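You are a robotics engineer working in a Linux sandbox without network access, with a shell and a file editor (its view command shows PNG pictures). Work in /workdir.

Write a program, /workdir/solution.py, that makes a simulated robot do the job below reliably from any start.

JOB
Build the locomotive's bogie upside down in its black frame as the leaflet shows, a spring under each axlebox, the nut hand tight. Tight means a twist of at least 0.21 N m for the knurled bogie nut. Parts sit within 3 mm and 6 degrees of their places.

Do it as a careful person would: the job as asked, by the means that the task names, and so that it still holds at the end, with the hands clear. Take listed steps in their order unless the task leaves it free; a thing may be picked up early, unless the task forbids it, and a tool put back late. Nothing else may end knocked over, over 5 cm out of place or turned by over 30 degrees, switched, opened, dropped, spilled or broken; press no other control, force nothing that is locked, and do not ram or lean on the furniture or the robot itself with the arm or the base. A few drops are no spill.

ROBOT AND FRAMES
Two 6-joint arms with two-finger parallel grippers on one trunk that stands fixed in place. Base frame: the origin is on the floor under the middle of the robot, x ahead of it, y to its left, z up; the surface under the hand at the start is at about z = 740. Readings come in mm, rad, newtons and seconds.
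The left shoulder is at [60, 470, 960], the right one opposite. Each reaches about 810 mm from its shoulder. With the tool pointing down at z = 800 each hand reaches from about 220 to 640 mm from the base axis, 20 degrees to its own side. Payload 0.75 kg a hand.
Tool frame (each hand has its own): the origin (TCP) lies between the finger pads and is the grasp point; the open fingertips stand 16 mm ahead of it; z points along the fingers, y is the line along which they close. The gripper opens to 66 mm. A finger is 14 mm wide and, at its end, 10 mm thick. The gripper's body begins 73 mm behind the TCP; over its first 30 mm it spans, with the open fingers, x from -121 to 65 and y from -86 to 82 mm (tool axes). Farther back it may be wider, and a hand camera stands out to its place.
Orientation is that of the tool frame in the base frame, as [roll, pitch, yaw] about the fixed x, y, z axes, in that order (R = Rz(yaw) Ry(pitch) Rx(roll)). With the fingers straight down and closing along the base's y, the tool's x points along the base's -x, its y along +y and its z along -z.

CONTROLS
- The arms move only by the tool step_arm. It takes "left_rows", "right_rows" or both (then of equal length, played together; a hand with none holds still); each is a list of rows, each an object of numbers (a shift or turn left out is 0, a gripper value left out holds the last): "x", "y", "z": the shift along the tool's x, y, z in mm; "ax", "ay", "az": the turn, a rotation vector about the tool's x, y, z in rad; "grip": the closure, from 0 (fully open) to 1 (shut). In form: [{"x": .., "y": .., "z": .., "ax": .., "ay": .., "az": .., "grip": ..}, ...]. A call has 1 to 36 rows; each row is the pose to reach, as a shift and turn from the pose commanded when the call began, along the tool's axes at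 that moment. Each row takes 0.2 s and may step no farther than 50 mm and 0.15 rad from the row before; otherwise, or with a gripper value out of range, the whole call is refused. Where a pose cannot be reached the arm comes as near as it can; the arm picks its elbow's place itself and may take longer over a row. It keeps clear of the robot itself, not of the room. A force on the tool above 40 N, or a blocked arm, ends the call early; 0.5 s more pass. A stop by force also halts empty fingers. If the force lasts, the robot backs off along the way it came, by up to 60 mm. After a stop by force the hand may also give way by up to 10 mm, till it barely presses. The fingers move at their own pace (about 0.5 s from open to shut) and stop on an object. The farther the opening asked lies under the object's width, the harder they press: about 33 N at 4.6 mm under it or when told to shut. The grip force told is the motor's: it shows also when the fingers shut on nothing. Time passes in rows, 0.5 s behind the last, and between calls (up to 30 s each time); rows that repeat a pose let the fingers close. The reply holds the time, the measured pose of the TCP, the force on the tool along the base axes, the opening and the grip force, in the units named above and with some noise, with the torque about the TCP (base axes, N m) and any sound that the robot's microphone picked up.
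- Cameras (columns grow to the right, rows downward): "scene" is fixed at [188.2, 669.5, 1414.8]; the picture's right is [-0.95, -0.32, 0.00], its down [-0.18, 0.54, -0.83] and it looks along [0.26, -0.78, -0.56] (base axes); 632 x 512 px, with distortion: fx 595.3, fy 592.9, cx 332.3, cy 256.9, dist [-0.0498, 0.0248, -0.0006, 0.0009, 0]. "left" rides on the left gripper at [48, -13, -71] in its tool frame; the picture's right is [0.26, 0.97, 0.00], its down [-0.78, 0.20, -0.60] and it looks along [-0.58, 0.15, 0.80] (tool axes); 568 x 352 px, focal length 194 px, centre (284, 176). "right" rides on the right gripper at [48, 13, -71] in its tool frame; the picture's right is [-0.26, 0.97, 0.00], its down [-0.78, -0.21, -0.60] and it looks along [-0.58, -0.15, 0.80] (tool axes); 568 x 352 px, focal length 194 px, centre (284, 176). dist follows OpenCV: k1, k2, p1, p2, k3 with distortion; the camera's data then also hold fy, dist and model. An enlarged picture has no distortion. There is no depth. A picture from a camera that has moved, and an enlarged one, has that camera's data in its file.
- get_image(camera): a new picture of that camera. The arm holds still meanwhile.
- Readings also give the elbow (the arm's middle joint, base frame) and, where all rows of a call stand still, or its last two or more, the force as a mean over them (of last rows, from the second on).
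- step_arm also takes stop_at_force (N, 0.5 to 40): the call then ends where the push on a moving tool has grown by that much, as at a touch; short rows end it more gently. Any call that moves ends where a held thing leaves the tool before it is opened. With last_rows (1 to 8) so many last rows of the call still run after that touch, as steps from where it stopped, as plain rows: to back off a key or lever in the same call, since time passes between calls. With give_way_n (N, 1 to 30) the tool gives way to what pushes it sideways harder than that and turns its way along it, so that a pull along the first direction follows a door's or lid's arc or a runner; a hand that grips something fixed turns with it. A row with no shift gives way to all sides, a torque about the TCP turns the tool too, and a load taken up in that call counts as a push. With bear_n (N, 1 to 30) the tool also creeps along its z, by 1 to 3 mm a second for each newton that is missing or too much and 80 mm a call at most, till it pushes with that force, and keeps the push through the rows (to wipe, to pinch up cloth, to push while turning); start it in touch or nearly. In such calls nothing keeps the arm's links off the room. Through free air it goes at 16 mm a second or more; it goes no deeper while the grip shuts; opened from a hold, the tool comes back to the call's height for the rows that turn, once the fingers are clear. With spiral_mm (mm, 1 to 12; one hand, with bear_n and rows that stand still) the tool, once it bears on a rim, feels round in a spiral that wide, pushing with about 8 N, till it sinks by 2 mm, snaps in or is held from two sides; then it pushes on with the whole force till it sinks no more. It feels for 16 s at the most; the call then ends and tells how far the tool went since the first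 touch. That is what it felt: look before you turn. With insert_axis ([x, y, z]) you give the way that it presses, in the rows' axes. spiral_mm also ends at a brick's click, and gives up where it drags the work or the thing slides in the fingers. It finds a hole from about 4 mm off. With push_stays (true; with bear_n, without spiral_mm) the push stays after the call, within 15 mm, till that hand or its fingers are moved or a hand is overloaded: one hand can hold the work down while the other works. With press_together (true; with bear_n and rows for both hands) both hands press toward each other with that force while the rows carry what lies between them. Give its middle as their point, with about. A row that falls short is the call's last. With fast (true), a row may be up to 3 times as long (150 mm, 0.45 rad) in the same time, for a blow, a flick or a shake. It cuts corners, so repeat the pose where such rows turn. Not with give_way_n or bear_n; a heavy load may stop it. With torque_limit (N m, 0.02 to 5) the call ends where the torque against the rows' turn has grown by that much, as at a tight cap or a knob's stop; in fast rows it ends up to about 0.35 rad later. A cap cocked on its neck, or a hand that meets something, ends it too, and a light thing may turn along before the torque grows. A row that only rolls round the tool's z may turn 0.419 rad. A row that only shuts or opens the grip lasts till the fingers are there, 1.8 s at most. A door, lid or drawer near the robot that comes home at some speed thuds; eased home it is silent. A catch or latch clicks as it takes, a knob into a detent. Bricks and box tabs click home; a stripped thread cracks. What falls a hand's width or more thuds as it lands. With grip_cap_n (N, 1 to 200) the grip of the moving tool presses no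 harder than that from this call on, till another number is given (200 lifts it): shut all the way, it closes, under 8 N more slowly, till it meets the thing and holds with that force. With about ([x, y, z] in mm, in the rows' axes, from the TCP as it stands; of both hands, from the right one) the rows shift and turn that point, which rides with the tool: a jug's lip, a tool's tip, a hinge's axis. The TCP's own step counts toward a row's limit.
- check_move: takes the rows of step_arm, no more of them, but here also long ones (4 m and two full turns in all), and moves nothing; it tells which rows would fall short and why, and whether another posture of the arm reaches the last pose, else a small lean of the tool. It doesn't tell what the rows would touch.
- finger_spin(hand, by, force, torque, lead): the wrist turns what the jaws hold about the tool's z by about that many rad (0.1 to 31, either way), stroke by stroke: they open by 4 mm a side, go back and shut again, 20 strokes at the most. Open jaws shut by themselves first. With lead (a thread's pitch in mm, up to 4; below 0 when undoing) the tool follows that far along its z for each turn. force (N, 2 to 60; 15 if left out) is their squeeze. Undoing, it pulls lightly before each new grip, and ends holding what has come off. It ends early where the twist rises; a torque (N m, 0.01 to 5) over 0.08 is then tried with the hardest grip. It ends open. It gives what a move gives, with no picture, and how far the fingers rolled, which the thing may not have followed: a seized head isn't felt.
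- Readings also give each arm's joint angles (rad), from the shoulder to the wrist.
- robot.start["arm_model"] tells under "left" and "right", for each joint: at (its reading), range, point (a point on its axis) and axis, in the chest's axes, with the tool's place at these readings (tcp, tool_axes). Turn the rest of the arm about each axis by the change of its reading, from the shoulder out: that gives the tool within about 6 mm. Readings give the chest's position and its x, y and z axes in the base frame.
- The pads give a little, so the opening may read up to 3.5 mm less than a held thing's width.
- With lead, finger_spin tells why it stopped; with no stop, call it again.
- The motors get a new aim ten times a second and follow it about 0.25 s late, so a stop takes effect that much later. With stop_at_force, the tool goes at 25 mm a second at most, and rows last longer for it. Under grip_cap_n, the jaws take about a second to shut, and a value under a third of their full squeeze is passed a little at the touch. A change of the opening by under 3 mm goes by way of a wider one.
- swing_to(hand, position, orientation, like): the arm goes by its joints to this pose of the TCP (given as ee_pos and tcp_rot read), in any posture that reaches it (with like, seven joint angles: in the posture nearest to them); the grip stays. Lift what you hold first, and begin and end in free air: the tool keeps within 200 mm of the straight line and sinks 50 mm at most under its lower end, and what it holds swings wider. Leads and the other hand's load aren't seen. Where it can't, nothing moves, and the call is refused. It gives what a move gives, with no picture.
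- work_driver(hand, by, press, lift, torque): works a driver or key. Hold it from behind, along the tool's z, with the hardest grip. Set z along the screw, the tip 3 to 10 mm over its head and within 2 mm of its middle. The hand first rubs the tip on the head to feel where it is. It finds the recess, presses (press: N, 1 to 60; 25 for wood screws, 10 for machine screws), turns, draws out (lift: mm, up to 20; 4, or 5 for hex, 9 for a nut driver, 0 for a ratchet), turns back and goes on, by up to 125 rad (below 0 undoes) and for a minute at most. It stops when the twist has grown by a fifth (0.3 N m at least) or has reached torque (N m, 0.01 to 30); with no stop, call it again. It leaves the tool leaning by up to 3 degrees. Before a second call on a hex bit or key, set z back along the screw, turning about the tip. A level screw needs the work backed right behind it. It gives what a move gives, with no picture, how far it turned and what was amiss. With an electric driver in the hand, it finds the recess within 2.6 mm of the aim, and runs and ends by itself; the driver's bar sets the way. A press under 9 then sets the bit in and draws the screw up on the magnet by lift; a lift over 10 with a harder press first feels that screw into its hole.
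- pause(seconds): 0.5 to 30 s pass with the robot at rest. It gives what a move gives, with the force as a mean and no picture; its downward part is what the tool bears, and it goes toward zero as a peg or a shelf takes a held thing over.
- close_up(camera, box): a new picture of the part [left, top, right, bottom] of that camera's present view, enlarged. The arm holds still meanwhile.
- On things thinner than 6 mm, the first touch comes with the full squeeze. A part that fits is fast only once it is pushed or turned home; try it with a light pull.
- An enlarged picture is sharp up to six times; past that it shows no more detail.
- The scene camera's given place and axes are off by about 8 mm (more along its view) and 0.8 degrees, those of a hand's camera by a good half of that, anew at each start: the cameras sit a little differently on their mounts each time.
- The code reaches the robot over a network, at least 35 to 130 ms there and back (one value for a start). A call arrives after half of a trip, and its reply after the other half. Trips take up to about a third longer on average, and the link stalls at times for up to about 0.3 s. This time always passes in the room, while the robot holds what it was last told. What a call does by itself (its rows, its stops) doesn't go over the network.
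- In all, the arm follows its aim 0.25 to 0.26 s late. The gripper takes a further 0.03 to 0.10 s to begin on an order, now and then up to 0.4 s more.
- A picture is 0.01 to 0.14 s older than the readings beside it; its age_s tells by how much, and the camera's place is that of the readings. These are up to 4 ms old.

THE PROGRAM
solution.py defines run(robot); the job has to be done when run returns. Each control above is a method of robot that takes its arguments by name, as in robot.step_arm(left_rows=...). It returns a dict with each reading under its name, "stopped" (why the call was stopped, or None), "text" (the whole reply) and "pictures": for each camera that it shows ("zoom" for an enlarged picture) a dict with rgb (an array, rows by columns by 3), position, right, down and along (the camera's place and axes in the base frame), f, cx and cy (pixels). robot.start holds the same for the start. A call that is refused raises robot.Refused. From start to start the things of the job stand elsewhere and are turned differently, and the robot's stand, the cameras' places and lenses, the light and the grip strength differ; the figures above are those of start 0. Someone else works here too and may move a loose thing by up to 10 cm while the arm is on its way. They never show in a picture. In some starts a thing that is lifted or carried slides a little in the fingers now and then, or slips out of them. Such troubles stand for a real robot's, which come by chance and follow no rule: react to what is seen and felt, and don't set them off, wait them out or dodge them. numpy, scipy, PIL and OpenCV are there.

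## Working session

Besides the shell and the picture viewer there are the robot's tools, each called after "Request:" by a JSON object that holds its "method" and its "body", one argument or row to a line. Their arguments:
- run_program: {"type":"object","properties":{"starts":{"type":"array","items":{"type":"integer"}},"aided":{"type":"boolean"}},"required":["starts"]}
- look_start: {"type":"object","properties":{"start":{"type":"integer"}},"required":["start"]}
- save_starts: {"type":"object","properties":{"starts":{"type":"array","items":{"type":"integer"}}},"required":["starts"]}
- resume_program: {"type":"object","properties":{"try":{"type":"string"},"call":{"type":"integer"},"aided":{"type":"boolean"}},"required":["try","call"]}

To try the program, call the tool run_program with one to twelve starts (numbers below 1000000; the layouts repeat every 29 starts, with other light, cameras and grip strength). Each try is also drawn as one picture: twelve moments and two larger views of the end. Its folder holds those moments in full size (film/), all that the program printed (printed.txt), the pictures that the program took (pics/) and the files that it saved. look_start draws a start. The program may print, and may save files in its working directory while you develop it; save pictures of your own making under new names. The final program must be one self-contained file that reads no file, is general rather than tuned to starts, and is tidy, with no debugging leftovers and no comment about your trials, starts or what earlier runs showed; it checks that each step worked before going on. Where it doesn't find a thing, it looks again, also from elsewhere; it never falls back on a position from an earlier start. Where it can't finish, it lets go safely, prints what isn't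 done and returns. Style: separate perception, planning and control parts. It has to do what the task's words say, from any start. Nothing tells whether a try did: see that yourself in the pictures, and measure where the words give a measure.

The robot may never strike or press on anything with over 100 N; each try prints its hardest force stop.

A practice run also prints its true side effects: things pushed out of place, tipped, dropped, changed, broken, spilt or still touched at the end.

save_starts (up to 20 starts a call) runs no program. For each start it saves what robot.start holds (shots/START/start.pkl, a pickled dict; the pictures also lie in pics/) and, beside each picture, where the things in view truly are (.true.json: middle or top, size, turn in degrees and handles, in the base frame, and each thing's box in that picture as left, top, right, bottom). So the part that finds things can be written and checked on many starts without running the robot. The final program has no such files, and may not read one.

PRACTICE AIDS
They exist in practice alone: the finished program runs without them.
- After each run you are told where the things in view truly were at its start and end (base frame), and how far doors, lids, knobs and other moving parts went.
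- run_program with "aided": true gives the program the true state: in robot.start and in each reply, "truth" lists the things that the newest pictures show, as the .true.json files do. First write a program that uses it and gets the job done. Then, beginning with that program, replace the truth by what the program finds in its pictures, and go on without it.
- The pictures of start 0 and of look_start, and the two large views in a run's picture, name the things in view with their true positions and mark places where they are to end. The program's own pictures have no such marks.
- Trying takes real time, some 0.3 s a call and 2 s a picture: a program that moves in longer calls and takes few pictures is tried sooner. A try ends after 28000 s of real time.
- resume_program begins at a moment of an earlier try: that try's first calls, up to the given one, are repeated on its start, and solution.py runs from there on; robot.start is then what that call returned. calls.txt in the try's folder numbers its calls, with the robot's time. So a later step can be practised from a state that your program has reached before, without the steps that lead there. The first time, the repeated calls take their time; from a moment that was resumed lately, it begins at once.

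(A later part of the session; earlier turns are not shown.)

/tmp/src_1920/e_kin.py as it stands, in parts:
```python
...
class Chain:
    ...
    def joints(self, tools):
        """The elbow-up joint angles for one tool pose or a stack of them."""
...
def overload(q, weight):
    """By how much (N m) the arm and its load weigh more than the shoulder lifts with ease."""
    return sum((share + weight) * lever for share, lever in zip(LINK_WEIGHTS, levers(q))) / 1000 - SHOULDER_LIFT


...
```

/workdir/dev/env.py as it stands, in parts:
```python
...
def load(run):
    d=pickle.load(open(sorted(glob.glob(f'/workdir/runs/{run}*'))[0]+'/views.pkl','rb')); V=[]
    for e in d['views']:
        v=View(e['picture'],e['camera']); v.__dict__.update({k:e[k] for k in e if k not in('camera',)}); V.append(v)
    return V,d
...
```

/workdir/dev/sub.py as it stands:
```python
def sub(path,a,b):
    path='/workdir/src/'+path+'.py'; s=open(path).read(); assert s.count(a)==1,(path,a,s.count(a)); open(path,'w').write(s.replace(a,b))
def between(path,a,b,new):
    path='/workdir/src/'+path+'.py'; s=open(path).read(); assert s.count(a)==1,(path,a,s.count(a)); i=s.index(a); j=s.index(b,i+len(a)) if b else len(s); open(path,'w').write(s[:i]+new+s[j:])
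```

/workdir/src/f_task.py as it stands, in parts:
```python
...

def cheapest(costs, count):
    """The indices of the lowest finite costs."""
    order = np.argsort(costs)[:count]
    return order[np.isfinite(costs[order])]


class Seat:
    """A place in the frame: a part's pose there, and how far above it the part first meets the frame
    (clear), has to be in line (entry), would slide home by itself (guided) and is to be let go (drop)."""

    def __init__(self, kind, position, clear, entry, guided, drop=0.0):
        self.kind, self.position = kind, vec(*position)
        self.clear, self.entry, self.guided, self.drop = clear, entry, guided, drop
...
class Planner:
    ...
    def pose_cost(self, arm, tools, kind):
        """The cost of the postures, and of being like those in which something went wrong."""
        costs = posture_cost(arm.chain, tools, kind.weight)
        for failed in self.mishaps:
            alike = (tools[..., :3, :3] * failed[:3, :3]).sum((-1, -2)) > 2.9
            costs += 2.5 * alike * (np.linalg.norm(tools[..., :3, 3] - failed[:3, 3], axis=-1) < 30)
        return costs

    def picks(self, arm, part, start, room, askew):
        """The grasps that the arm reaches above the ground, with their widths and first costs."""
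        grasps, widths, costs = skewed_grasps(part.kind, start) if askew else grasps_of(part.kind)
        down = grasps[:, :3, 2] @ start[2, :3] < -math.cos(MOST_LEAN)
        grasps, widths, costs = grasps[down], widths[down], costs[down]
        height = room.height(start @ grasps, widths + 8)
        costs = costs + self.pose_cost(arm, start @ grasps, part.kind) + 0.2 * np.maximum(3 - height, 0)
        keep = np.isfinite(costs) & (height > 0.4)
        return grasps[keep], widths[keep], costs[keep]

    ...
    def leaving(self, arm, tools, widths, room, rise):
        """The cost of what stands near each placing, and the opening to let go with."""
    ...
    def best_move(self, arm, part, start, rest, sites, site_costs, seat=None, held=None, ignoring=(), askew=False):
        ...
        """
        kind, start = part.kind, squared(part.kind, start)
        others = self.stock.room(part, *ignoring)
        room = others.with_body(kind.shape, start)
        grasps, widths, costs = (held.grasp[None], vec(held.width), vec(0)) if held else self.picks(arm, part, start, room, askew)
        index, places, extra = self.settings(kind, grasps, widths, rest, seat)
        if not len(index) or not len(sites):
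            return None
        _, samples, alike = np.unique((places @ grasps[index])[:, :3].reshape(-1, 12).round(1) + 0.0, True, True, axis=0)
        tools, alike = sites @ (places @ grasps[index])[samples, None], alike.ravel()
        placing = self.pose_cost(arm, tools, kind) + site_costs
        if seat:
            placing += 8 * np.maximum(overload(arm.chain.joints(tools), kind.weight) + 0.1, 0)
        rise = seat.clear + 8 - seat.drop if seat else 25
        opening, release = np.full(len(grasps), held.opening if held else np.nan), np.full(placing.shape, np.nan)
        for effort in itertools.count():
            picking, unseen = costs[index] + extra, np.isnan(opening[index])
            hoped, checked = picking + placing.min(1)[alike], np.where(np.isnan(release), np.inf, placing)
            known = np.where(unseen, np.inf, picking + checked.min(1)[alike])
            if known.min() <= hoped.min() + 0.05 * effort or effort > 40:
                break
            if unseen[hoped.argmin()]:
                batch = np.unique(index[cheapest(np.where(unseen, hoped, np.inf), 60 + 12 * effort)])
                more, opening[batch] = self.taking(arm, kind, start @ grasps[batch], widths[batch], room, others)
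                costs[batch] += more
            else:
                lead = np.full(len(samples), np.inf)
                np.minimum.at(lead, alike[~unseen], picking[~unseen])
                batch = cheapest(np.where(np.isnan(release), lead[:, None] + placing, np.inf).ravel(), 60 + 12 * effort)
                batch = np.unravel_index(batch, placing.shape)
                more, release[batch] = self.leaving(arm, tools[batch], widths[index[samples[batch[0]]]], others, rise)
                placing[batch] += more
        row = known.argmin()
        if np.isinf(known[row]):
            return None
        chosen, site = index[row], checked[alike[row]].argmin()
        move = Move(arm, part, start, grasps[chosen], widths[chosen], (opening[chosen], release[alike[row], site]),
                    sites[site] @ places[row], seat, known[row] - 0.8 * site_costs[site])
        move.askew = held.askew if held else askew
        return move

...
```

```bash
cd /workdir; cat src/g_arm.py; cat src/d_stock.py
```

```text
# ======================================================================================
# Control: one arm, its gripper and its camera
# ======================================================================================

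ROW_TIME, MOST_ROWS = 0.2, 36
CLEAR_PIXEL = (284, 80)
BRISK, CARRYING, STEADY, GENTLE = 170.0, 130.0, 70.0, 25.0
PLAY = vec(2.2, 13.0, 5.5, 2.5, 3.0, 3.3) / 1000
DROOP = vec(0, 0.08, 0.02, 0, 0, 0) / 1000
LOAD_DROOP, LOAD_PLAY = vec(0, 7, 1, 9, 16, 0) / 1e6, vec(0, 3.3, 0.5, 1.7, 3, 0) / 1e6
DRAG, FORCE_LIMIT = vec(0, -13.0, 24.0, 0, 0, 0), 38.0
LEAST_TURN = vec(1.0, 1.5, 3.0, 5.0, 1.5, 6.0) / 1000


class Trouble(Exception):
    """A step did not go as planned."""


class Stopped(Trouble):
    """A move was cut short."""


def camera_pose(picture):
    axes = np.array([picture["right"], picture["down"], picture["along"]]).T
    return pose(picture["position"], Rotation.from_matrix(axes).as_matrix())


class Arm:
    """Moves one tool through true poses, making up for the joints' offsets and friction."""

    def __init__(self, robot, side):
        self.robot, self.side = robot, side
        start = robot.start
        self.chain = Chain(vec(*start["chest position"]) + start["arm_model"][side]["point"][1])
        self.offsets, self.trim = np.zeros(6), np.zeros(6)
        self.take(start)
        self.aim = self.chain.tool(self.read)
        self.nominal_mount = inverse(self.aim) @ camera_pose(start["pictures"][side])
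        self.mount = self.nominal_mount
        self.sag, self.heading, self.load = vec(0, 0.033, 0.008, 0, 0, 0), np.zeros(6), 0.0
        self.picture_size = vec(*start["pictures"][side]["rgb"].shape[1::-1])
        self.lens = {key: start["pictures"][side][key] for key in ("f", "cx", "cy")}

    def take(self, reply):
        axes = Rotation.from_euler("xyz", reply[self.side + "_tcp_rot"]).as_matrix()
        self.read = self.chain.joints(pose(reply[self.side + "_ee_pos"], axes))
        self.gap = reply[self.side + "_finger_gap"]
        self.reply = reply

    @property
    def tool(self):
        return self.chain.tool(self.read + self.trim + self.offsets)

    @property
    def overloaded(self):
        return overload(self.read, self.load) > 0.15

    def stalls_on(self, tools):
        """Tells whether the shoulder would have to lift more than it can on the way through the poses."""
        path = self.chain.joints(np.array([self.tool] + list(tools)))
        return np.maximum(-np.diff(path[:, 1]), 0) @ (overload(path[1:], self.load) > 0.15) > 0.01

    # ---- moving ----

    def play_rows(self, aims, grip=None, **options):
        """Send the aims, in as many calls as it takes."""
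        for first in range(0, len(aims), MOST_ROWS):
            batch, back, rows = aims[first:first + MOST_ROWS], inverse(self.aim), []
            for aim in batch:
                step = back @ aim
                rows.append(dict(zip(("x", "y", "z", "ax", "ay", "az"), map(float, np.r_[step[:3, 3], turn_of(step)]))))
                if grip is not None:
                    rows[-1]["grip"] = float(grip)
            try:
                self.take(self.robot.step_arm(**{self.side + "_rows": rows}, **options))
            except self.robot.Refused as refusal:
                raise Stopped(f"a move was refused: {refusal}") from None
            self.aim = batch[-1]
            log("      rows", STATE["calls"], self.side, len(rows), "STOP" if self.reply["stopped"] else "", self.tool[:3, 3], self.gap)  # DEV
            short = [key for key in self.reply if "out of reach" in key]
            if self.reply["stopped"] or short:
                self.lose_aim()
                raise Stopped(self.reply["stopped"] or short[0])

    def lose_aim(self):
        self.aim = self.chain.tool(self.read)

    def lead(self, q):
        """How far each joint's aim has to lie beyond its angle, against weight and friction."""
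        lift = self.chain.rates(q)[2]
        return self.sag + (DROOP + self.load * LOAD_DROOP) * lift + self.heading * (PLAY + self.load * LOAD_PLAY * np.abs(lift))

    def drive(self, way, trust):
        """Take the joints through the angles, each with its lead.

        A joint that has next to no way to go keeps its aim. Trust is the weight that the lag
        seen at the end gets in the estimate of the sag.
        """
        aim, last, moved, aims = self.chain.joints(self.aim), self.read.copy(), np.zeros(6, bool), [self.aim]
        for index, q in enumerate(way):
            ahead = way[min(index + 2, len(way) - 1)] - last
            going = np.abs(ahead) > LEAST_TURN
            self.heading[going], last[going] = np.sign(ahead)[going], q[going]
            moved |= going
            aim = np.where(moved, q + self.lead(q), aim)
            aims += line(aims[-1], self.chain.tool(aim), 48, 0.145)
        self.play_rows(aims[1:])
        note_lag(self, aim, moved, trust, way)  # DEV
        self.sag += trust * moved * (aim - self.read - self.lead(self.read))

    def bear(self, load):
        """Take up or hand over a weight (N) without moving."""
        aim, change = self.chain.joints(self.aim), (load - self.load) * LOAD_DROOP * self.chain.rates(self.read)[2]
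        self.load = load
        if np.abs(change).max() > 0.002:
            self.play_rows([self.chain.tool(aim + share * change) for share in (0.5, 1)])

    def follow(self, tools, speed=STEADY, trust=0.8):
        """Go through the poses, easing in and out, and slowing at corners and where the joints' drag
        would be read as a blow."""
        path = np.vstack([self.read, self.chain.joints(np.array(tools)) - self.trim - self.offsets])
        here = [self.chain.tool(q) for q in path]
        steps = np.array([difference(b, a) for a, b in zip(here, here[1:])])
        lengths, angles = np.linalg.norm(steps[:, :3], axis=1), np.linalg.norm(steps[:, 3:], axis=1)
        bends = np.r_[0, np.linalg.norm(np.diff(steps[:, :3] / np.maximum(lengths, 3)[:, None], axis=0), axis=1)]
        drag = np.abs(np.diff(path, axis=0) @ DRAG) * leverage(path[1:]) * (1 + 0.1 * self.load)
        spare = np.maximum(FORCE_LIMIT - false_force(path[1:], self.load), 5)
        times = np.max([lengths / speed, angles / min(0.6, speed / 200), drag / spare], 0)
        clock = np.cumsum(np.r_[0, times + bends * speed / 600 + 1e-6])
        count = math.ceil(clock[-1] / ROW_TIME)
        moments = np.arange(1, count + 1) / count * clock[-1]
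        moments = np.r_[moments[0] / 8, moments[:-1], moments[-1] - moments[0] / 4, moments[-1]]
        self.drive(np.array([np.interp(moments, clock, column) for column in path.T]).T, trust)

    def go_straight(self, goal, speed=STEADY, trust=0.8):
        self.follow([self.chain.within_reach(tool) for tool in line(self.tool, goal)], speed, trust)

    def creep(self, shift, trust=0.45):
        """Shift the tool by a few millimetres with three joints only, so that the others stay stuck."""
        rates = self.chain.rates(self.read)
        lifter = 2 if self.overloaded else 1
        used = max(([0, lifter, 4], [0, lifter, 3]), key=lambda used: abs(np.linalg.det(rates[:, used])))
        rates, step = rates[:, used], np.zeros(6)
        step[used] = np.linalg.solve(rates.T @ rates + 100 * np.eye(3), rates.T @ shift)
        count = max(2, math.ceil(norm(shift) / GENTLE / ROW_TIME))
        self.drive([self.read + step * k / count for k in range(1, count + 1)], trust)

    def ease(self, point, aside=0.7, above=0.9, stride=4.0, rounds=10):
        """Creep to the point, to within so much aside and above, or till something bars the way down.

        Tells how far above the point the tool has ended.
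        """
        stalls = 0
        for _ in range(rounds):
            start, sag = self.tool[:3, 3], self.sag.copy()
            way = point - start
            if norm(way[:2]) < aside and -2 * above < -way[2] < above or stalls == 2:
                break
            way[2] = np.clip(way[2], -stride, stride) if not -2 * above < -way[2] < above else 0
            self.creep(way)
            barred = way[2] < -0.8 and start[2] - self.tool[2, 3] < -0.25 * way[2]
            stalls = stalls + 1 if barred else 0
            if barred and way[2] < -2:
                self.sag = sag
            log("    ease", way, point - self.tool[:3, 3], self.reply[self.side + "_force"], stalls)  # DEV
        return self.tool[2, 3] - point[2]

    def heave(self, height):
        """Creep straight up, pulling the harder the longer the tool stays down."""
        goal, aim = self.tool[:3, 3] + height * EZ, self.chain.joints(self.aim)
        self.heading[1:3] = -0.6 if self.overloaded else -1, -1
        aim[1:3] = (self.read + self.lead(self.read))[1:3]
        self.play_rows([self.chain.tool(aim)] * 2)
        for _ in range(10):
            way = goal - self.tool[:3, 3]
            if way[2] < 2:
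                return
            self.creep(np.clip(way, -5, 5), trust=0.9)
            log("    heave", goal - self.tool[:3, 3], self.reply[self.side + "_force"])  # DEV
        raise Trouble("the part does not come up")

    def roll(self, angle, step=0.4, **options):
        """Turn the last joint alone."""
        count = 1 + int(abs(angle) / step)
        self.play_rows([self.aim @ pose(rotation=rot_z(angle * k / count)) for k in range(1, count + 1)], **options)

    def open_to(self, gap):
        self.play_rows([self.aim] * 2, grip=np.clip(1 - gap / OPENING, 0, 1))

    # ---- looking ----

    def camera_at(self, tool):
        return tool @ self.mount

    def facing(self, target, axes, distance, pixel=CLEAR_PIXEL):
        """The tool pose with these axes whose camera has the target at that pixel and distance."""
        ray = unit(vec(pixel[0] - self.lens["cx"], pixel[1] - self.lens["cy"], self.lens["f"]))
        return pose(target - axes @ apply(self.mount, distance * ray), axes)

    def look(self, around=None, magnification=6.0):
        """A picture; if points are given, enlarged to hold them, by magnification at the most."""
        if around is None:
            picture = self.robot.get_image(camera=self.side)["pictures"][self.side]
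        else:
            local = apply(inverse(self.camera_at(self.tool)), np.atleast_2d(around))
            pixels = vec(self.lens["cx"], self.lens["cy"]) + self.lens["f"] * local[:, :2] / np.maximum(local[:, 2:], 20)
            pixels = np.clip(pixels, 0, self.picture_size)
            half = self.picture_size / 2 * np.clip((np.ptp(pixels, axis=0) / self.picture_size).max(), 1 / magnification, 1)
            middle = np.clip((pixels.min(0) + pixels.max(0)) / 2, half, self.picture_size - half)
            box = [float(v) for v in np.r_[middle - half, middle + half]]
            picture = self.robot.close_up(camera=self.side, box=box)["pictures"]["zoom"]
        shown = self.chain.joints(camera_pose(picture) @ inverse(self.nominal_mount))
        self.trim = shown - self.read
        view = View(picture, None)
        view.joints, view.gap, view.side = shown, self.gap, self.side
        self.orient(view)
        keep_view(view, picture)  # DEV
        return view

    def orient(self, view):
        """Give the view its camera's pose and the fingers that screen it, by the present calibration."""
        view.tool = self.chain.tool(view.joints + self.offsets)
        view.camera = self.camera_at(view.tool)
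        view.screens = [(fingers(round(view.gap)), view.tool, 0.8)]

# ======================================================================================
# Perception: keeping track of the parts
# ======================================================================================

SURE = {FRAME: 0.55, WHEEL_SET: 0.45, KEEP_PLATE: 0.55, SPRING: 0.66, AXLEBOX: 0.62, WASHER: 0.74, NUT: 0.66}
DOUBTFUL = 0.45
FRAME_NEARBY = spread((8, 8, 3), (0.012, 0.012, 0.08))


def turned_spread(axes, shift, angle):
    """Like spread, with the deviations given along the axes."""
    both = np.kron(np.eye(2), axes[:3, :3])
    return both @ spread(shift, angle) @ both.T


class Stock:
    """The parts as last seen, and the spots that may be parts."""

    def __init__(self, ground):
        self.ground, self.parts, self.doubts = ground, [], []

    def of(self, kind):
        return [part for part in self.parts if part.kind is kind]

    @property
    def frame(self):
        return self.of(FRAME)[0]

    def loose(self):
        return [part for part in self.parts if part.seat is None and part.kind is not FRAME]

    def riders(self):
        return [part for part in self.parts if part.seat and part.kind is not SPRING]

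    def in_frame(self, part):
        """Whether the part lies within the frame or on top of the bogie."""
        half = BOGIE_HALF + 12 if self.ground.float_of(*part.body) > 5 else FRAME.shape.high[:2] - 2
        return any(np.all(np.abs(apply(inverse(frame.pose), part.middle)[:2]) < half) for frame in self.of(FRAME))

    def missing(self):
        return [kind for kind in (*LARGE, WASHER, NUT, AXLEBOX, SPRING) if len(self.of(kind)) < kind.count]

    def room(self, *without):
        return Room(self.ground, [part.body for part in self.parts if part not in without])

    def bodies(self, *without):
        return self.room(*without).bodies + [(RIM, self.ground.board)]

    def move_frame(self, place):
        self.frame.pose = place
        for part in self.parts:
            if part.seat:
                part.pose = place @ part.seat.pose

    def note(self, kind, fit):
        """Take a fit for a part if it is good and no better one stands in its place, else for a doubt."""
        part = Part(kind, fit)
        rivals = [other for other in self.parts if other.kind.shape.distance([apply(inverse(other.pose), part.middle)])[0] < 2.5]
        if fit.score < DOUBTFUL or any(other.kind in LARGE or other.seat or other.margin >= part.margin for other in rivals):
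            return
        if part.margin < 0:
            self.doubts.append(part)
        else:
            self.parts = [other for other in self.parts if other not in rivals] + [part]

    def add_large(self, view, more_views=()):
        """Note the large parts that the view shows; the other views tell how high a wheel set lies."""
        for kind in LARGE:
            if kind in self.missing():
                explained = silhouettes(view, own_fingers(view) + [part.body for part in self.parts], 4)
                for fit in find_large(kind, view, self.ground, explained):
                    if kind in self.missing() and all(norm(part.middle - fit.pose[:3, 3]) > 45 for part in self.of(kind)):
                        if kind is WHEEL_SET and more_views:
                            fit.pose = self.triangulate(fit.pose, view.eye, more_views)
                        self.parts.append(Part(kind, fit))

    def triangulate(self, place, eye, views):
        """The pose of a wheel set that suits all the views best."""
        views = [view.screened(self.room().bodies) for view in views if view.sees(place[None, :3, 3], 40)[0]]
        fits = [fit_edges(WHEEL_SET.shape, start, views[::1 + len(views) // 6], ANY_POSE, (5, 3, 2, 2))
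                for start in self.ground.wheel_set_rests(place, eye)]
        log("large", [(round(fit.score, 2), fit.pose[:3, 3] - place[:3, 3]) for fit in fits])  # DEV
        return max(fits, key=lambda fit: fit.score).pose

    def spots(self, kind, view):
        """Where the view shows what may be another part of the kind."""
        margin = 2 * view.scale_at(view.on_level(view.size / 2, TABLE))
        return spots_of(kind, view, self.ground, silhouettes(view, self.bodies() + own_fingers(view), margin))

    def refit(self, part, view):
        """The fit of a loose part near where it was last seen."""
        if self.in_frame(part):
            return self.fit_seated(part, view)
        if part.kind in SMALL:
            return recognise(part.kind, view, part.middle, self.ground, self.bodies(part), part.pose)
        view, shape = view.screened(self.room(part).bodies), part.kind.shape
        starts = (part.pose, slide_search(shape, part.pose, view, 20 * view.scale_at(part.middle)).pose)
        starts = [fit_edges(shape, start, [view], spread((15, 15, 4), 0.15), (14, 10, 7)).pose for start in starts]
        return max((fit_lying(part.kind, start, view, self.ground) for start in starts), key=lambda fit: fit.score)

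    def hunt_frame(self, view):
        """The fit of the frame after it has been moved."""
        frame = self.frame
        guesses = [flat_pose(*frame.middle[:2] + (x, y), yaw_of(frame.pose) + yaw)
                   for x in (-70, 0, 70) for y in (-70, 0, 70) for yaw in np.radians(np.arange(-84, 85, 8))]
        guesses = [guess for guess in guesses if view.sees(guess[None, :3, 3] + 30 * EZ, 20)[0]] or [frame.pose]
        fits, before = [], frame.pose
        for slid in best_slides(FRAME.shape, guesses, view.screened([part.body for part in self.loose()]), 42, 4):
            self.move_frame(self.ground.lay(FRAME, slid.pose, view.eye))
            fits.append(self.refit_frame([view]))
        self.move_frame(before)
        return max(fits, key=lambda fit: fit.score * (fit.count > 300))

    def refit_frame(self, views):
        """The fit of the frame near where it was last seen; the first view is a wide one."""
        frame = self.frame
        wide = views[0].screened([part.body for part in self.loose()], 2.0).screened([part.body for part in self.riders()])
        expected = flat_pose(*frame.middle[:2], yaw_of(frame.pose))
        fit = fit_edges(FRAME.shape, frame.pose, [wide], FRAME_NEARBY, (7, 5, 3, 2), expected)
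        if fit.score < SURE[FRAME] + 0.1:
            slid = slide_search(FRAME.shape, frame.pose, wide, 25 * wide.scale_at(frame.middle)).pose
            fit = max(fit, fit_edges(FRAME.shape, slid, [wide], FRAME_NEARBY, (14, 10, 7, 5, 3, 2), expected), key=lambda fit: fit.score)
        fit.pose = self.fit_bogie(fit.pose, views, (4, 3, 3)).pose
        return fit

    def fit_bogie(self, start, views, reaches):
        """The fit of the frame together with the parts that show in it."""
        whole = Group([(FRAME.shape, np.eye(4))] + [(part.kind.shape, part.seat.pose) for part in self.riders()])
        views = [view.screened([part.body for part in self.loose()], 3.0) for view in views]
        return fit_edges(whole, start, views, FRAME_NEARBY, reaches, flat_pose(*self.frame.middle[:2], yaw_of(self.frame.pose)))

    def fit_seated(self, part, view):
        """The fit of a part near where it should sit."""
        view, shape = view.screened(self.room(part).bodies), part.kind.shape
        fit = fit_edges(shape, part.pose, [view], spread(3, 0.1), (10, 7, 5, 3, 3, 2))
        slid = slide_search(shape, part.pose, view, 6 * view.scale_at(part.middle)).pose
        farther = fit_edges(shape, slid, [view], spread(4, 0.1), (10, 7, 5, 3, 3, 2), part.pose)
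        fit = farther if farther.score > fit.score + 0.08 else fit
        fit.pose = aligned(part.kind, fit.pose, part.pose)
        return fit


def slips_of(kind):
    """How a held part may be off its grasp: along the tool's x and z, and by a swing (degrees).

    A spring's picture does not tell its distance well enough to allow for both shifts at once.
    """
    if kind is SPRING:
        return np.array([(x, 0, 0) for x in np.arange(-2.5, 2.1, 0.25)] + [(0, z, 0) for z in np.arange(2.75, 7.1, 0.25)])
    swings = np.arange(-20, 21, 2 if kind in LARGE else 4)
    return np.stack(np.meshgrid(np.arange(-6, 6.1, 0.5), np.arange(-3, 8.1, 0.5), swings), -1).reshape(-1, 3)


def fit_held(kind, view, grasp):
    """The fit of the part between the fingers, where it may have slid or swung from the given grasp."""
    expected, pad, slips = view.tool @ inverse(grasp), min(inverse(grasp)[2, 3], TIP - 4) * EZ, slips_of(kind)
    changes = np.tile(np.eye(4), (len(slips), 1, 1))
    changes[:, :3, :3] = Rotation.from_euler("y", slips[:, 2:], degrees=True).as_matrix()
    changes[:, :3, 3] = pad - changes[:, :3, :3] @ pad + slips[:, :2] @ np.array([EX, EZ])
    changes, unlikely = grasp @ changes @ inverse(grasp), 0.015 * np.linalg.norm(slips / (1.5, 2.5, 6 if kind in LARGE else 1.3), axis=1)
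    view = view.cut(expected[:3, 3], 2.5 * kind.shape.radius + 12, 0.15)
    merit, fits = edge_support(kind.shape, expected, view, changes) - unlikely, []
    prior = turned_spread(view.tool, (1.0, 0.4, 0.3 if kind is SPRING else 0.7), (0.02, 0.05 if kind in LARGE else 0.015, 0.02))
    for _ in range(4):
        best = merit.argmax()
        fit = fit_edges(kind.shape, expected @ changes[best], [view], prior, (3, 3, 2, 2))
        fits.append((fit.score - unlikely[best], fit))
        merit[(np.abs(slips - slips[best]) < (1.2, 2.2, 6)).all(1)] = -1
    fit = max(fits, key=lambda entry: entry[0])[1]
    fit.pose = aligned(kind, fit.pose, expected)
    return fit
```

```bash
cd /workdir; cat /tmp/t1.py; cat dev/env.py; cat dev/devlib.py; cat dev/x_chaos.py; cat dev/t_plan.py
```

```text
exec(open('/workdir/dev/env.py').read())
import cProfile,pstats,resource
R=Run('052_13'); j=R.job(-1); S=j.stock
S.parts=[p for p in S.parts if p.kind is not SPRING or p.seat]
P=Part(SPRING,Fit(pose((510.8,-434.2,745.85),SPRING.lying(EX,rad(120))),0.8,0)); S.parts.append(P)
print([len(grasps_of(k)[0]) for k in SMALL+LARGE], len(SKIN), len(FINGER_SKIN), len(OUTERMOST), resource.getrusage(0).ru_maxrss//1000)
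bm=Planner.best_move
def spy(self,arm,part,start,rest,sites,*a,**k):
    t=time.time(); m=bm(self,arm,part,start,rest,sites,*a,**k); print(arm.side,rest,len(sites),k.get('askew'),m and round(m.cost,1),'%.1fs'%(time.time()-t),resource.getrusage(0).ru_maxrss//1000,end=' | '); return m
Planner.best_move=spy
pr=cProfile.Profile(); pr.enable(); m=j.planner.next_move(j.empty_seats()[0]); pr.disable(); print(m and m.cost)
pstats.Stats(pr).sort_stats('cumtime').print_stats(14)
import glob as _g
for _f in sorted(_g.glob('/workdir/src/*.py')): exec(compile(open(_f).read(),_f,'exec'))
for _f in ('devlib','dv','plot','truth'): exec(open('/workdir/dev/%s.py'%_f).read().split("if __name__")[0])
def log(*a): print(*[round(float(x),2) if isinstance(x,(float,np.floating)) else x for x in a])
def load(run):
    d=pickle.load(open(sorted(glob.glob(f'/workdir/runs/{run}*'))[0]+'/views.pkl','rb')); V=[]
    for e in d['views']:
        v=View(e['picture'],e['camera']); v.__dict__.update({k:e[k] for k in e if k not in('camera',)}); V.append(v)
    return V,d
def bright(rgb,g=0.7): return np.clip(255*(rgb/255.)**g,0,255).astype(np.uint8)
class FakeRobot:
    def __init__(s,n): s.start=pickle.load(open(f'/workdir/shots/{n}/start.pkl','rb'))
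def arms_of(n):
    r=FakeRobot(n); return {s:Arm(r,s) for s in ('left','right')}
def greyed(v):
    g=np.stack(np.meshgrid(np.arange(0,568,4),np.arange(0,352,4)),-1).reshape(-1,2)
    seen=v.sees(v.eye+300*v.rays(g),-5); im=bright(v.rgb).copy()
    for u,w in g[~seen]: im[w,u]=(255,0,0)
    return im
def calibrated8():
    V,d=load('008'); A=arms_of(0); vals,th=pickle.load(open('/workdir/dev/cal8.pkl','rb'))
    for a,v in zip(A.values(),vals): a.offsets,a.mount=v[:6].copy(),nudged(a.nominal_mount,v[6:])
    for v in V: A[v.side].orient(v)
    return V,flat_pose(*th['board'])
def ortho(v,P,x0,x1,y0,y1,z,res):
    X,Y=np.meshgrid(np.arange(x0,x1,res),np.arange(y1,y0,-res)); pts=apply(P,np.dstack([X,Y,X*0+z]))
    im=cv2.remap(bright(v.rgb),*v.project(pts).astype(np.float32).transpose(2,0,1),cv2.INTER_CUBIC)
    for x in np.arange(math.ceil(x0/20)*20,x1,20): u=int((x-x0)/res); cv2.line(im,(u,0),(u,6),(255,0,0)); cv2.putText(im,'%d'%x,(u-10,28),0,0.35,(255,0,0))
    for y in np.arange(math.ceil(y0/20)*20,y1,20): u=int((y1-y)/res); cv2.line(im,(0,u),(6,u),(255,0,0)); cv2.putText(im,'%d'%y,(8,u+4),0,0.35,(255,0,0))
    return im
def survey(n):
    """calibrated views of run 017, truth moved into the calibrated frame"""
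    V,d=load('017_start%d'%n); A=arms_of(n)
    for a,v in zip(A.values(),d['cal']): a.offsets,a.mount=v[:6].copy(),nudged(a.nominal_mount,v[6:])
    for v in V: A[v.side].orient(v)
    B=flat_pose(*d['things']['board']); T=d['truth']; c=[t for t in T if t['name']=='bogie parts board'][0]['centre']
    M=B@inverse(flat_pose(c[0],c[1],0))
    for t in T+[v.tag for v in V if isinstance(v.tag,dict)]: t['p']=apply(M,t['centre'])
    return V,B,T,A
SURVEYS=(1,3,4,6,7,10,12,13)
KIND={'bogie frame':FRAME,'bogie spring':SPRING,'bronze axlebox':AXLEBOX,'wheel set':WHEEL_SET,'keep plate':KEEP_PLATE,'thick washer':WASHER,'knurled bogie nut':NUT}
def stream(path):
    out=[]
    with open(path,'rb') as f:
        while True:
            try: out.append(pickle.load(f))
            except EOFError: return out
def rundir(run): return sorted(_g.glob('/workdir/runs/%s'%run.replace('_','_start')))[0]
BYNAME={k.name:k for k in LARGE+SMALL}
class Run:
    def __init__(s,run):
        s.d=rundir(run); s.raw={e['n']:e for f in _g.glob(s.d+'/views*.pks') for e in stream(f)}
        s.fits=stream(s.d+'/fits.pks') if os.path.exists(s.d+'/fits.pks') else []
    def view(s,n):
        e=s.raw[n]; v=View({**e['picture'],'rgb':cv2.imdecode(e['picture']['rgb'],1)},e['camera'])
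        v.__dict__.update({k:e[k] for k in('tool','joints','gap','side','n')}); v.screens=[(fingers(round(v.gap)),v.tool,0.8)]; return v
    def job(s,k=-1): return load_job(sorted(_g.glob(s.d+'/job_*.pk'))[k])
    def show(s,ns,cols=4,size=300,half=None,overlay=True):
        ims=[];lab=[]
        for n in ns:
            v=s.view(n); F=[f for f in s.fits if f[0]==n]
            if half and F: v=v.cut(F[0][2][:3,3],half,0.01)
            k=size/v.size[0]
            ims.append(draw(v,[(BYNAME[f[1]].shape,f[2]) for f in F] if overlay else [],k,0.7)); lab.append('%d %s'%(n,' '.join('%.2f'%f[3] for f in F)))
        tile(ims,cols,labels=lab)

import pickle, time, os, sys
np.set_printoptions(precision=2, suppress=True, linewidth=250)
TAG, STATE = [""], dict(n=0, calls=0, truth=[], fits=0)
cpu = lambda: round(time.process_time(), 1)
def log(*a):
    a = [round(float(x), 2) if isinstance(x, (float, np.floating)) else x for x in a]
    with open("log.txt", "a") as f: print(*a, file=f)
def keep_view(view, picture):
    STATE["n"] += 1; view.n = STATE["n"]; STATE["view"] = view
    with open("views%02d.pks" % (STATE["n"] // 60), "ab") as f:
        pickle.dump(dict(n=view.n, picture={**picture, "rgb": cv2.imencode(".png", picture["rgb"])[1]}, camera=view.camera, tool=view.tool, joints=view.joints, gap=view.gap, side=view.side), f)
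    log("    view", view.n, "f %.0f" % view.f)
def note_lag(arm, aim, moved, trust, way):
    with open("lags.pks", "ab") as f: pickle.dump((arm.side, STATE["calls"], arm.read.copy(), aim, moved, arm.heading.copy(), arm.load, trust, len(way), arm.reply[arm.side + "_force"]), f)
def note_fit(view, kind, fit):
    with open("fits.pks", "ab") as f: pickle.dump((view.n, kind.name, fit.pose, fit.score, [(getattr(s, "label", None), p) for s, p, _ in view.screens]), f)
for _k in LARGE + SMALL: _k.shape.label = _k.name
NAMES = {'bogie frame': 'frame', 'bogie spring': 'spring', 'bronze axlebox': 'axlebox', 'wheel set': 'wheel set', 'keep plate': 'keep plate', 'thick washer': 'washer', 'knurled bogie nut': 'nut'}
def truth_near(part, job):
    T = STATE["truth"]
    if "board" not in STATE: return ""
    M = job.stock.ground.board @ inverse(flat_pose(*STATE["board"][:2], 0))
    c = [(apply(M, t["centre"]), t) for t in T if NAMES.get(t["name"]) == part.kind.name]
    if not c: return ""
    p, t = min(c, key=lambda e: norm(e[0] - part.middle))
    out = "true %s tilt %s" % (p, t["tilt"])
    F = [t for t in T if t["name"] == "bogie frame"]
    if F and norm(vec(*t['centre'])[:2] - F[0]['centre'][:2]) < 110: out += " in frame %s" % apply(inverse(flat_pose(*F[0]["centre"][:2], rad(F[0]["yaw"]))), t["centre"])
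    return out
def truth_held(part, job, view, fit):
    if "board" not in STATE: return ""
    M = job.stock.ground.board @ inverse(flat_pose(*STATE["board"][:2], 0))
    c = [(apply(M, t["centre"]), t) for t in STATE["truth"] if NAMES.get(t["name"]) == part.kind.name]
    if not c: return ""
    p, t = min(c, key=lambda e: norm(e[0] - part.middle))
    return "true-fit %s tilt %s/%.0f" % ((p - fit.pose[:3, 3]) @ view.tool[:3, :3], t["tilt"], np.degrees(part.kind.rest_of(fit.pose)[2]))
def nut_turn():
    T = {t["name"]: t for t in STATE["truth"]}
    return "turn %.0f frame %.0f" % ((T["knurled bogie nut"]["yaw"] - T["bogie frame"]["yaw"]) % 360, T["bogie frame"]["yaw"]) if "knurled bogie nut" in T and "bogie frame" in T else ""
def measure_tightness(job, move):
    if "board" not in STATE: return
    arm = move.arm; job.grip_anew(move); q0 = arm.read[5]; out = []
    for k in range(12):
        arm.play_rows([arm.aim @ pose(rotation=rot_z(0.025))] * 3)
        out.append("%.3f/%.2f/%s" % (arm.read[5] - q0, arm.reply[arm.side + "_torque"][2], nut_turn()[5:].replace(" frame ", ",")))
    log("  TIGHT", " ".join(out))
    arm.lose_aim()
CHAOS = {}
def chaos(job, move):
    rng = STATE.setdefault("rng", np.random.default_rng(int(abs(job.stock.ground.board[0, 3]) * 1000)))
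    kind, arm = move.part.kind, move.arm
    done = STATE.setdefault("drops", {}).get(id(move.seat), 0)
    if done >= (2 if kind in (WASHER, NUT) else 1): return
    STATE["drops"][id(move.seat)] = done + 1
    if rng.random() >= CHAOS.get(kind.name, 0): return
    shift = job.stock.frame.pose[:3, :3] @ (rng.uniform(-1, 1, 3) * (40, 28, 0))
    arm.go_straight(shifted(arm.tool, shift + 10 * EZ))
    log("CHAOS", kind.name, apply(inverse(job.stock.frame.pose) @ arm.tool @ inverse(move.grasp), (0, 0, 0)))
    arm.open_to(min(66, move.width + 12)); arm.open_to(0)
    job.feel_hold(move)
class _P(pickle.Pickler):
    def persistent_id(self, o):
        if isinstance(o, Kind): return ("kind", o.name)
        if isinstance(o, Spy): return ("robot", 0)
        if type(o) is type and o.__name__ in ("Job", "Arm", "Chain", "Stock", "Ground", "Part", "Seat", "Move", "Planner", "Calibration") : return ("class", o.__name__)
def load_job(path, robot=None):
    class U(pickle.Unpickler):
        def persistent_load(self, pid):
            return robot if pid[0] == "robot" else globals()[pid[1]] if pid[0] == "class" else [k for k in LARGE + SMALL if k.name == pid[1]][0]
    import gzip
    return U(gzip.open(path, "rb")).load()
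def checkpoint(job, tag=""):
    import gzip
    with gzip.open("job_%04d%s.pk" % (STATE["calls"], tag), "wb", compresslevel=1) as f: _P(f).dump(job)
class Spy:
    def __init__(self, robot): self.robot, self.start, self.Refused = robot, robot.start, robot.Refused; self.note(robot.start)
    def note(self, r):
        if r.get("truth"):
            STATE["truth"] = r["truth"]
            for t in r["truth"]:
                if t["name"] in NAMES or "parts board" in t["name"]: STATE.setdefault("all", {})[t["name"], tuple(np.round(np.array(t["centre"]) / 3))] = t
            for t in r["truth"]:
                if t["name"] == "bogie parts board": STATE["board"] = t["centre"]
        r.pop("truth", None)
    def __getattr__(self, name):
        def call(**k):
            STATE["calls"] += 1
            r = getattr(self.robot, name)(**k); self.note(r)
            odd = {key: r[key] for key in r if not key.startswith(("left_", "right_", "chest")) and key not in ("text", "stopped", "time_s", "pictures", "taken") and "joints allow" not in key and "times; it" not in key and "stops so far" not in key and "stopped in" not in key}
            if odd or r["stopped"]: log("  !!", STATE["calls"], name, r["stopped"] and r["stopped"][:75], odd)
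            return r
        return call
RESUME = None  #R
def resumed(robot):
    spy = Spy(robot)
    if RESUME: job = load_job(RESUME, spy); STATE["calls"] = int(os.path.basename(RESUME)[4:8])
    else: job = Job(spy)
    for a in (job.left, job.right):
        if not hasattr(a, "load"): a.load = 0.0; a.sag -= DROOP * a.chain.rates(a.read)[2]
    job.robot = job.left.robot = job.right.robot = spy
    return job
CHAOS.update({"spring": 0.25, "axlebox": 0.25, "wheel set": 0.35, "keep plate": 0.7, "washer": 0.7, "nut": 0.7})
exec(open('/workdir/dev/env.py').read())
import time,sys,gzip
def topmap(S,part=None,half=170,k=1.0):
    c=part.middle if part else vec(470,0,0); n=int(2*half*k); im=np.full((n,n,3),200,np.uint8)
    px=lambda p: np.round(np.c_[(c[1]-p[:,1])*k+n/2,(c[0]-p[:,0])*k+n/2]).astype(np.int32)
    u,v=np.meshgrid(np.arange(n),np.arange(n)); G=np.dstack([c[0]-(v-n/2)/k,c[1]-(u-n/2)/k])
    im[~at(S.ground.open,G)]=(120,120,160); im[S.ground.beyond_board(G)<0]=(110,160,130)
    for sh,pl in [(FIXTURES,S.ground.board)]+[p.body for p in S.parts]:
        for h in sh.hulls: cv2.fillConvexPoly(im,cv2.convexHull(px(apply(pl,h))),(255,0,0) if part and pl is part.pose else (60,60,60))
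    return im
if __name__=='__main__':
  for n in map(int,sys.argv[1:]):
    j=load_job('/workdir/dev/stock%d.pk'%n); S=j.stock; j.planner=Planner(S,j.left,j.right); j.search=lambda *a:None
    out=[]; T0=time.time(); L=log; log=lambda *a:None; nm=0
    for si,seat in enumerate(seats_in_order()):
        if not any(p.kind is seat.kind for p in S.loose()): continue
        for k in range(7):
            t=time.time()
            try:
                m=j.choose(seat)
                if not m: raise Trouble()
            except Trouble as e:
                p=[p for p in S.loose() if p.kind is seat.kind][0]
                out.append('[%s %s %.0fs]'%(seat.kind.name,np.round(p.middle),time.time()-t))
                pickle.dump(None,open('/tmp/x','wb'))
                with gzip.open('/tmp/fail_%d_%d.pk'%(n,si),'wb',compresslevel=1) as f: j.search=None; _P(f).dump((j,seat,p)); j.search=lambda *a:None
                p.seat=seat; S.move_frame(S.frame.pose); break
            ln=np.degrees(lean_of(np.array([m.pick,m.goal@m.grasp]))); nm+=1
            if m.cost>3.2 or m.part.kind is not seat.kind or k>1: out.append('%s%s(%d,%d)%s c%.1f l%d/%d w%d;'%(m.arm.side[0].upper(),m.part.kind.name[:2],*m.start[:2,3],'' if m.seat else '>(%d,%d)'%tuple(m.goal[:2,3])+'S'*m.askew,m.cost,*ln,m.width))
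            if m.seat: m.part.seat=seat; S.move_frame(S.frame.pose); break
            m.part.pose=levelled(m.part.kind,m.goal); m.part.pose=raised(m.part.pose,-S.ground.float_of(*m.part.body))
        else: out.append('[LOOP]')
    print(n,'%.0fs'%(time.time()-T0),nm,'moves',' '.join(out),flush=True)
```

```bash
cd /workdir; for r in runs/048_* runs/050_* runs/051_*; do echo "$r: $(grep -c 'TROUBLE' $r/log.txt) troubles; $(grep 'TROUBLE' $r/log.txt | sed 's/.*TROUBLE//' | cut -c1-50 | sort | uniq -c | tr '\n' ';') $(grep FINISHED $r/log.txt)"; done
```

```text
runs/048_start0: 2 troubles;       1  the nut does not get tight;      1  the wheel set could not be lined up; FINISHED t 1479.3 cpu 121.4
runs/048_start2: 18 troubles;      18  left hand out of reach, approached as far as the ; FINISHED t 595.5 cpu 82.8
runs/048_start5: 6 troubles;       4  right hand out of reach, approached as far as the;      1  the keep plate could not be lined up;      1  the keep plate has left the fingers; FINISHED t 1340.3 cpu 146.5
runs/048_start9: 0 troubles;  FINISHED t 832.2 cpu 83.5
runs/050_start1: 0 troubles;  FINISHED t 1478.4 cpu 194.7
runs/050_start3: 3 troubles;       2  the axlebox has left the fingers;      1  the frame was not found; FINISHED t 1417.0 cpu 258.3
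runs/050_start5: 0 troubles;  FINISHED t 1036.9 cpu 124.4
runs/050_start9: 1 troubles;       1  the axlebox does not go in; FINISHED t 1417.1 cpu 170.9
runs/051_start11: 1 troubles;       1  the frame does not show where it was; FINISHED t 1487.4 cpu 221.0
runs/051_start12: 3 troubles;       1  the axlebox has left the fingers;      2  the frame does not show where it was; FINISHED t 1638.3 cpu 267.8
runs/051_start2: 1 troubles;       1  the keep plate has left the fingers; FINISHED t 1733.7 cpu 339.5
runs/051_start4: 0 troubles;  FINISHED t 1478.1 cpu 237.8
runs/051_start7: 0 troubles;  FINISHED t 348.5 cpu 532.5
runs/051_start8: 3 troubles;       1  the axlebox has left the fingers;      1  the nut has left the fingers;      1  the wheel set has left the fingers; FINISHED t 2034.2 cpu 308.9
```

```bash
cd /workdir; cp -r src /tmp/src_2110; cat > /tmp/e1.py <<'EOF'
exec(open('dev/sub.py').read())
sub('f_task','''def cheapest(costs, count):
    """The indices of the lowest finite costs."""
    order = np.argsort(costs)[:count]
    return order[np.isfinite(costs[order])]
''','''def cheapest(costs, count):
    """The indices of the lowest finite costs."""
    order = np.argpartition(costs, min(count, len(costs) - 1))[:count]
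    return order[np.isfinite(costs[order])]


def sorts_of(poses, millimetres):
    """One pose of each sort, as indices, and the sort of each pose; within a sort, they are so near to each other."""
    keys = np.c_[poses[:, :3, :3].reshape(-1, 9) * 10, poses[:, :3, 3] / millimetres].round() + 0.0
    _, typical, sort = np.unique(keys, True, True, axis=0)
    return typical, sort.ravel()
''')
between('f_task','''        _, samples, alike = np.unique((places @ grasps[index])''','''        rise = seat.clear + 8''','''        on_site = places @ grasps[index]
        samples, alike = sorts_of(on_site, 0.2)
        typical, sort = sorts_of(on_site[samples], 0.2 if seat else 40)
        placing = (self.placing_cost(arm, sites @ on_site[samples[typical], None], kind, seat) + site_costs)[sort]
''')
sub('f_task','''                batch = np.unravel_index(batch, placing.shape)
                more, release[batch] = self.leaving(arm, tools[batch], widths[index[samples[batch[0]]]], others, rise)
                placing[batch] += more
''','''                batch = sample, site = np.unravel_index(batch, placing.shape)
                tools = sites[site] @ on_site[samples[sample]]
                more, release[batch] = self.leaving(arm, tools, widths[index[samples[sample]]], others, rise)
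                placing[batch] = self.placing_cost(arm, tools, kind, seat) + site_costs[site] + more
''')
sub('f_task','''    def picks(self, arm, part, start, room, askew):''','''    def placing_cost(self, arm, tools, kind, seat):
        """The same, but a seat needs a shoulder that can still lift its load."""
        strain = np.maximum(overload(arm.chain.joints(tools), kind.weight) + 0.1, 0) if seat else 0
        return self.pose_cost(arm, tools, kind) + 8 * strain

    def picks(self, arm, part, start, room, askew):''')
EOF
python3 /tmp/e1.py; sed -n '/def best_move/,/def into_frame/p' src/f_task.py | sed -n 8,30p; python3 /tmp/t1.py 2>&1 | cut -c1-1500 | grep -v '^$'
```

```text
        others = self.stock.room(part, *ignoring)
        room = others.with_body(kind.shape, start)
        grasps, widths, costs = (held.grasp[None], vec(held.width), vec(0)) if held else self.picks(arm, part, start, room, askew)
        index, places, extra = self.settings(kind, grasps, widths, rest, seat)
        if not len(index) or not len(sites):
            return None
        on_site = places @ grasps[index]
        samples, alike = sorts_of(on_site, 0.2)
        typical, sort = sorts_of(on_site[samples], 0.2 if seat else 40)
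        placing = (self.placing_cost(arm, sites @ on_site[samples[typical], None], kind, seat) + site_costs)[sort]
        rise = seat.clear + 8 - seat.drop if seat else 25
        opening, release = np.full(len(grasps), held.opening if held else np.nan), np.full(placing.shape, np.nan)
        for effort in itertools.count():
            picking, unseen = costs[index] + extra, np.isnan(opening[index])
            hoped, checked = picking + placing.min(1)[alike], np.where(np.isnan(release), np.inf, placing)
            known = np.where(unseen, np.inf, picking + checked.min(1)[alike])
            if known.min() <= hoped.min() + 0.05 * effort or effort > 40:
                break
            if unseen[hoped.argmin()]:
                batch = np.unique(index[cheapest(np.where(unseen, hoped, np.inf), 60 + 12 * effort)])
                more, opening[batch] = self.taking(arm, kind, start @ grasps[batch], widths[batch], room, others)
                costs[batch] += more
            else:
[37888, 7352, 23111, 38976, 384, 8064, 3168] 971 728 38 195
right 1 120 False None 0.8s 206 | right 0 2 None None 0.1s 206 | right 0 120 False None 0.1s 206 | right 1 120 False None 0.8s 211 | right 1 120 True None 14.8s 548 | right 0 2 None None 0.1s 548 | right 0 120 False None 0.1s 548 | right 1 120 False None 0.4s 548 | right 1 120 True None 23.2s 552 | None
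         127562 function calls (127524 primitive calls) in 40.625 seconds
   Ordered by: cumulative time
   List reduced from 283 to 14 due to restriction <14>
   ncalls  tottime  percall  cumtime  percall filename:lineno(function)
        1    0.000    0.000   40.625   40.625 /workdir/src/f_task.py:421(next_move)
        7    0.000    0.000   40.506    5.787 /workdir/src/f_task.py:346(onto_table)
        9    0.000    0.000   40.416    4.491 /tmp/t1.py:8(spy)
        9    0.285    0.032   40.415    4.491 /workdir/src/f_task.py:270(best_move)
        2    0.000    0.000   39.787   19.893 /workdir/src/f_task.py:355(plan)
       18    0.000    0.000   28.657    1.592 /workdir/src/f_task.py:191(pose_cost)
       18    0.069    0.004   28.656    1.592 /workdir/src/f_task.py:108(posture_cost)
        9    0.000    0.000   28.548    3.172 /workdir/src/f_task.py:199(placing_cost)
       18   12.635    0.702   27.167    1.509 /workdir/src/f_room.py:45(platform_gap)
        3    0.000    0.000   23.906    7.969 {built-in method builtins.next}
        2    0.000    0.000   23.906   11.953 /workdir/src/f_task.py:433(<genexpr>)
        1    0.000    0.000   23.906   23.906 /workdir/src/f_task.py:381(unblocking)
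       54   14.478    0.268   14.478    0.268 /workdir/src/f_room.py:47(<genexpr>)
       81    0.009    0.000    6.702    0.083 /workdir/src/f_task.py:214(taking)
```

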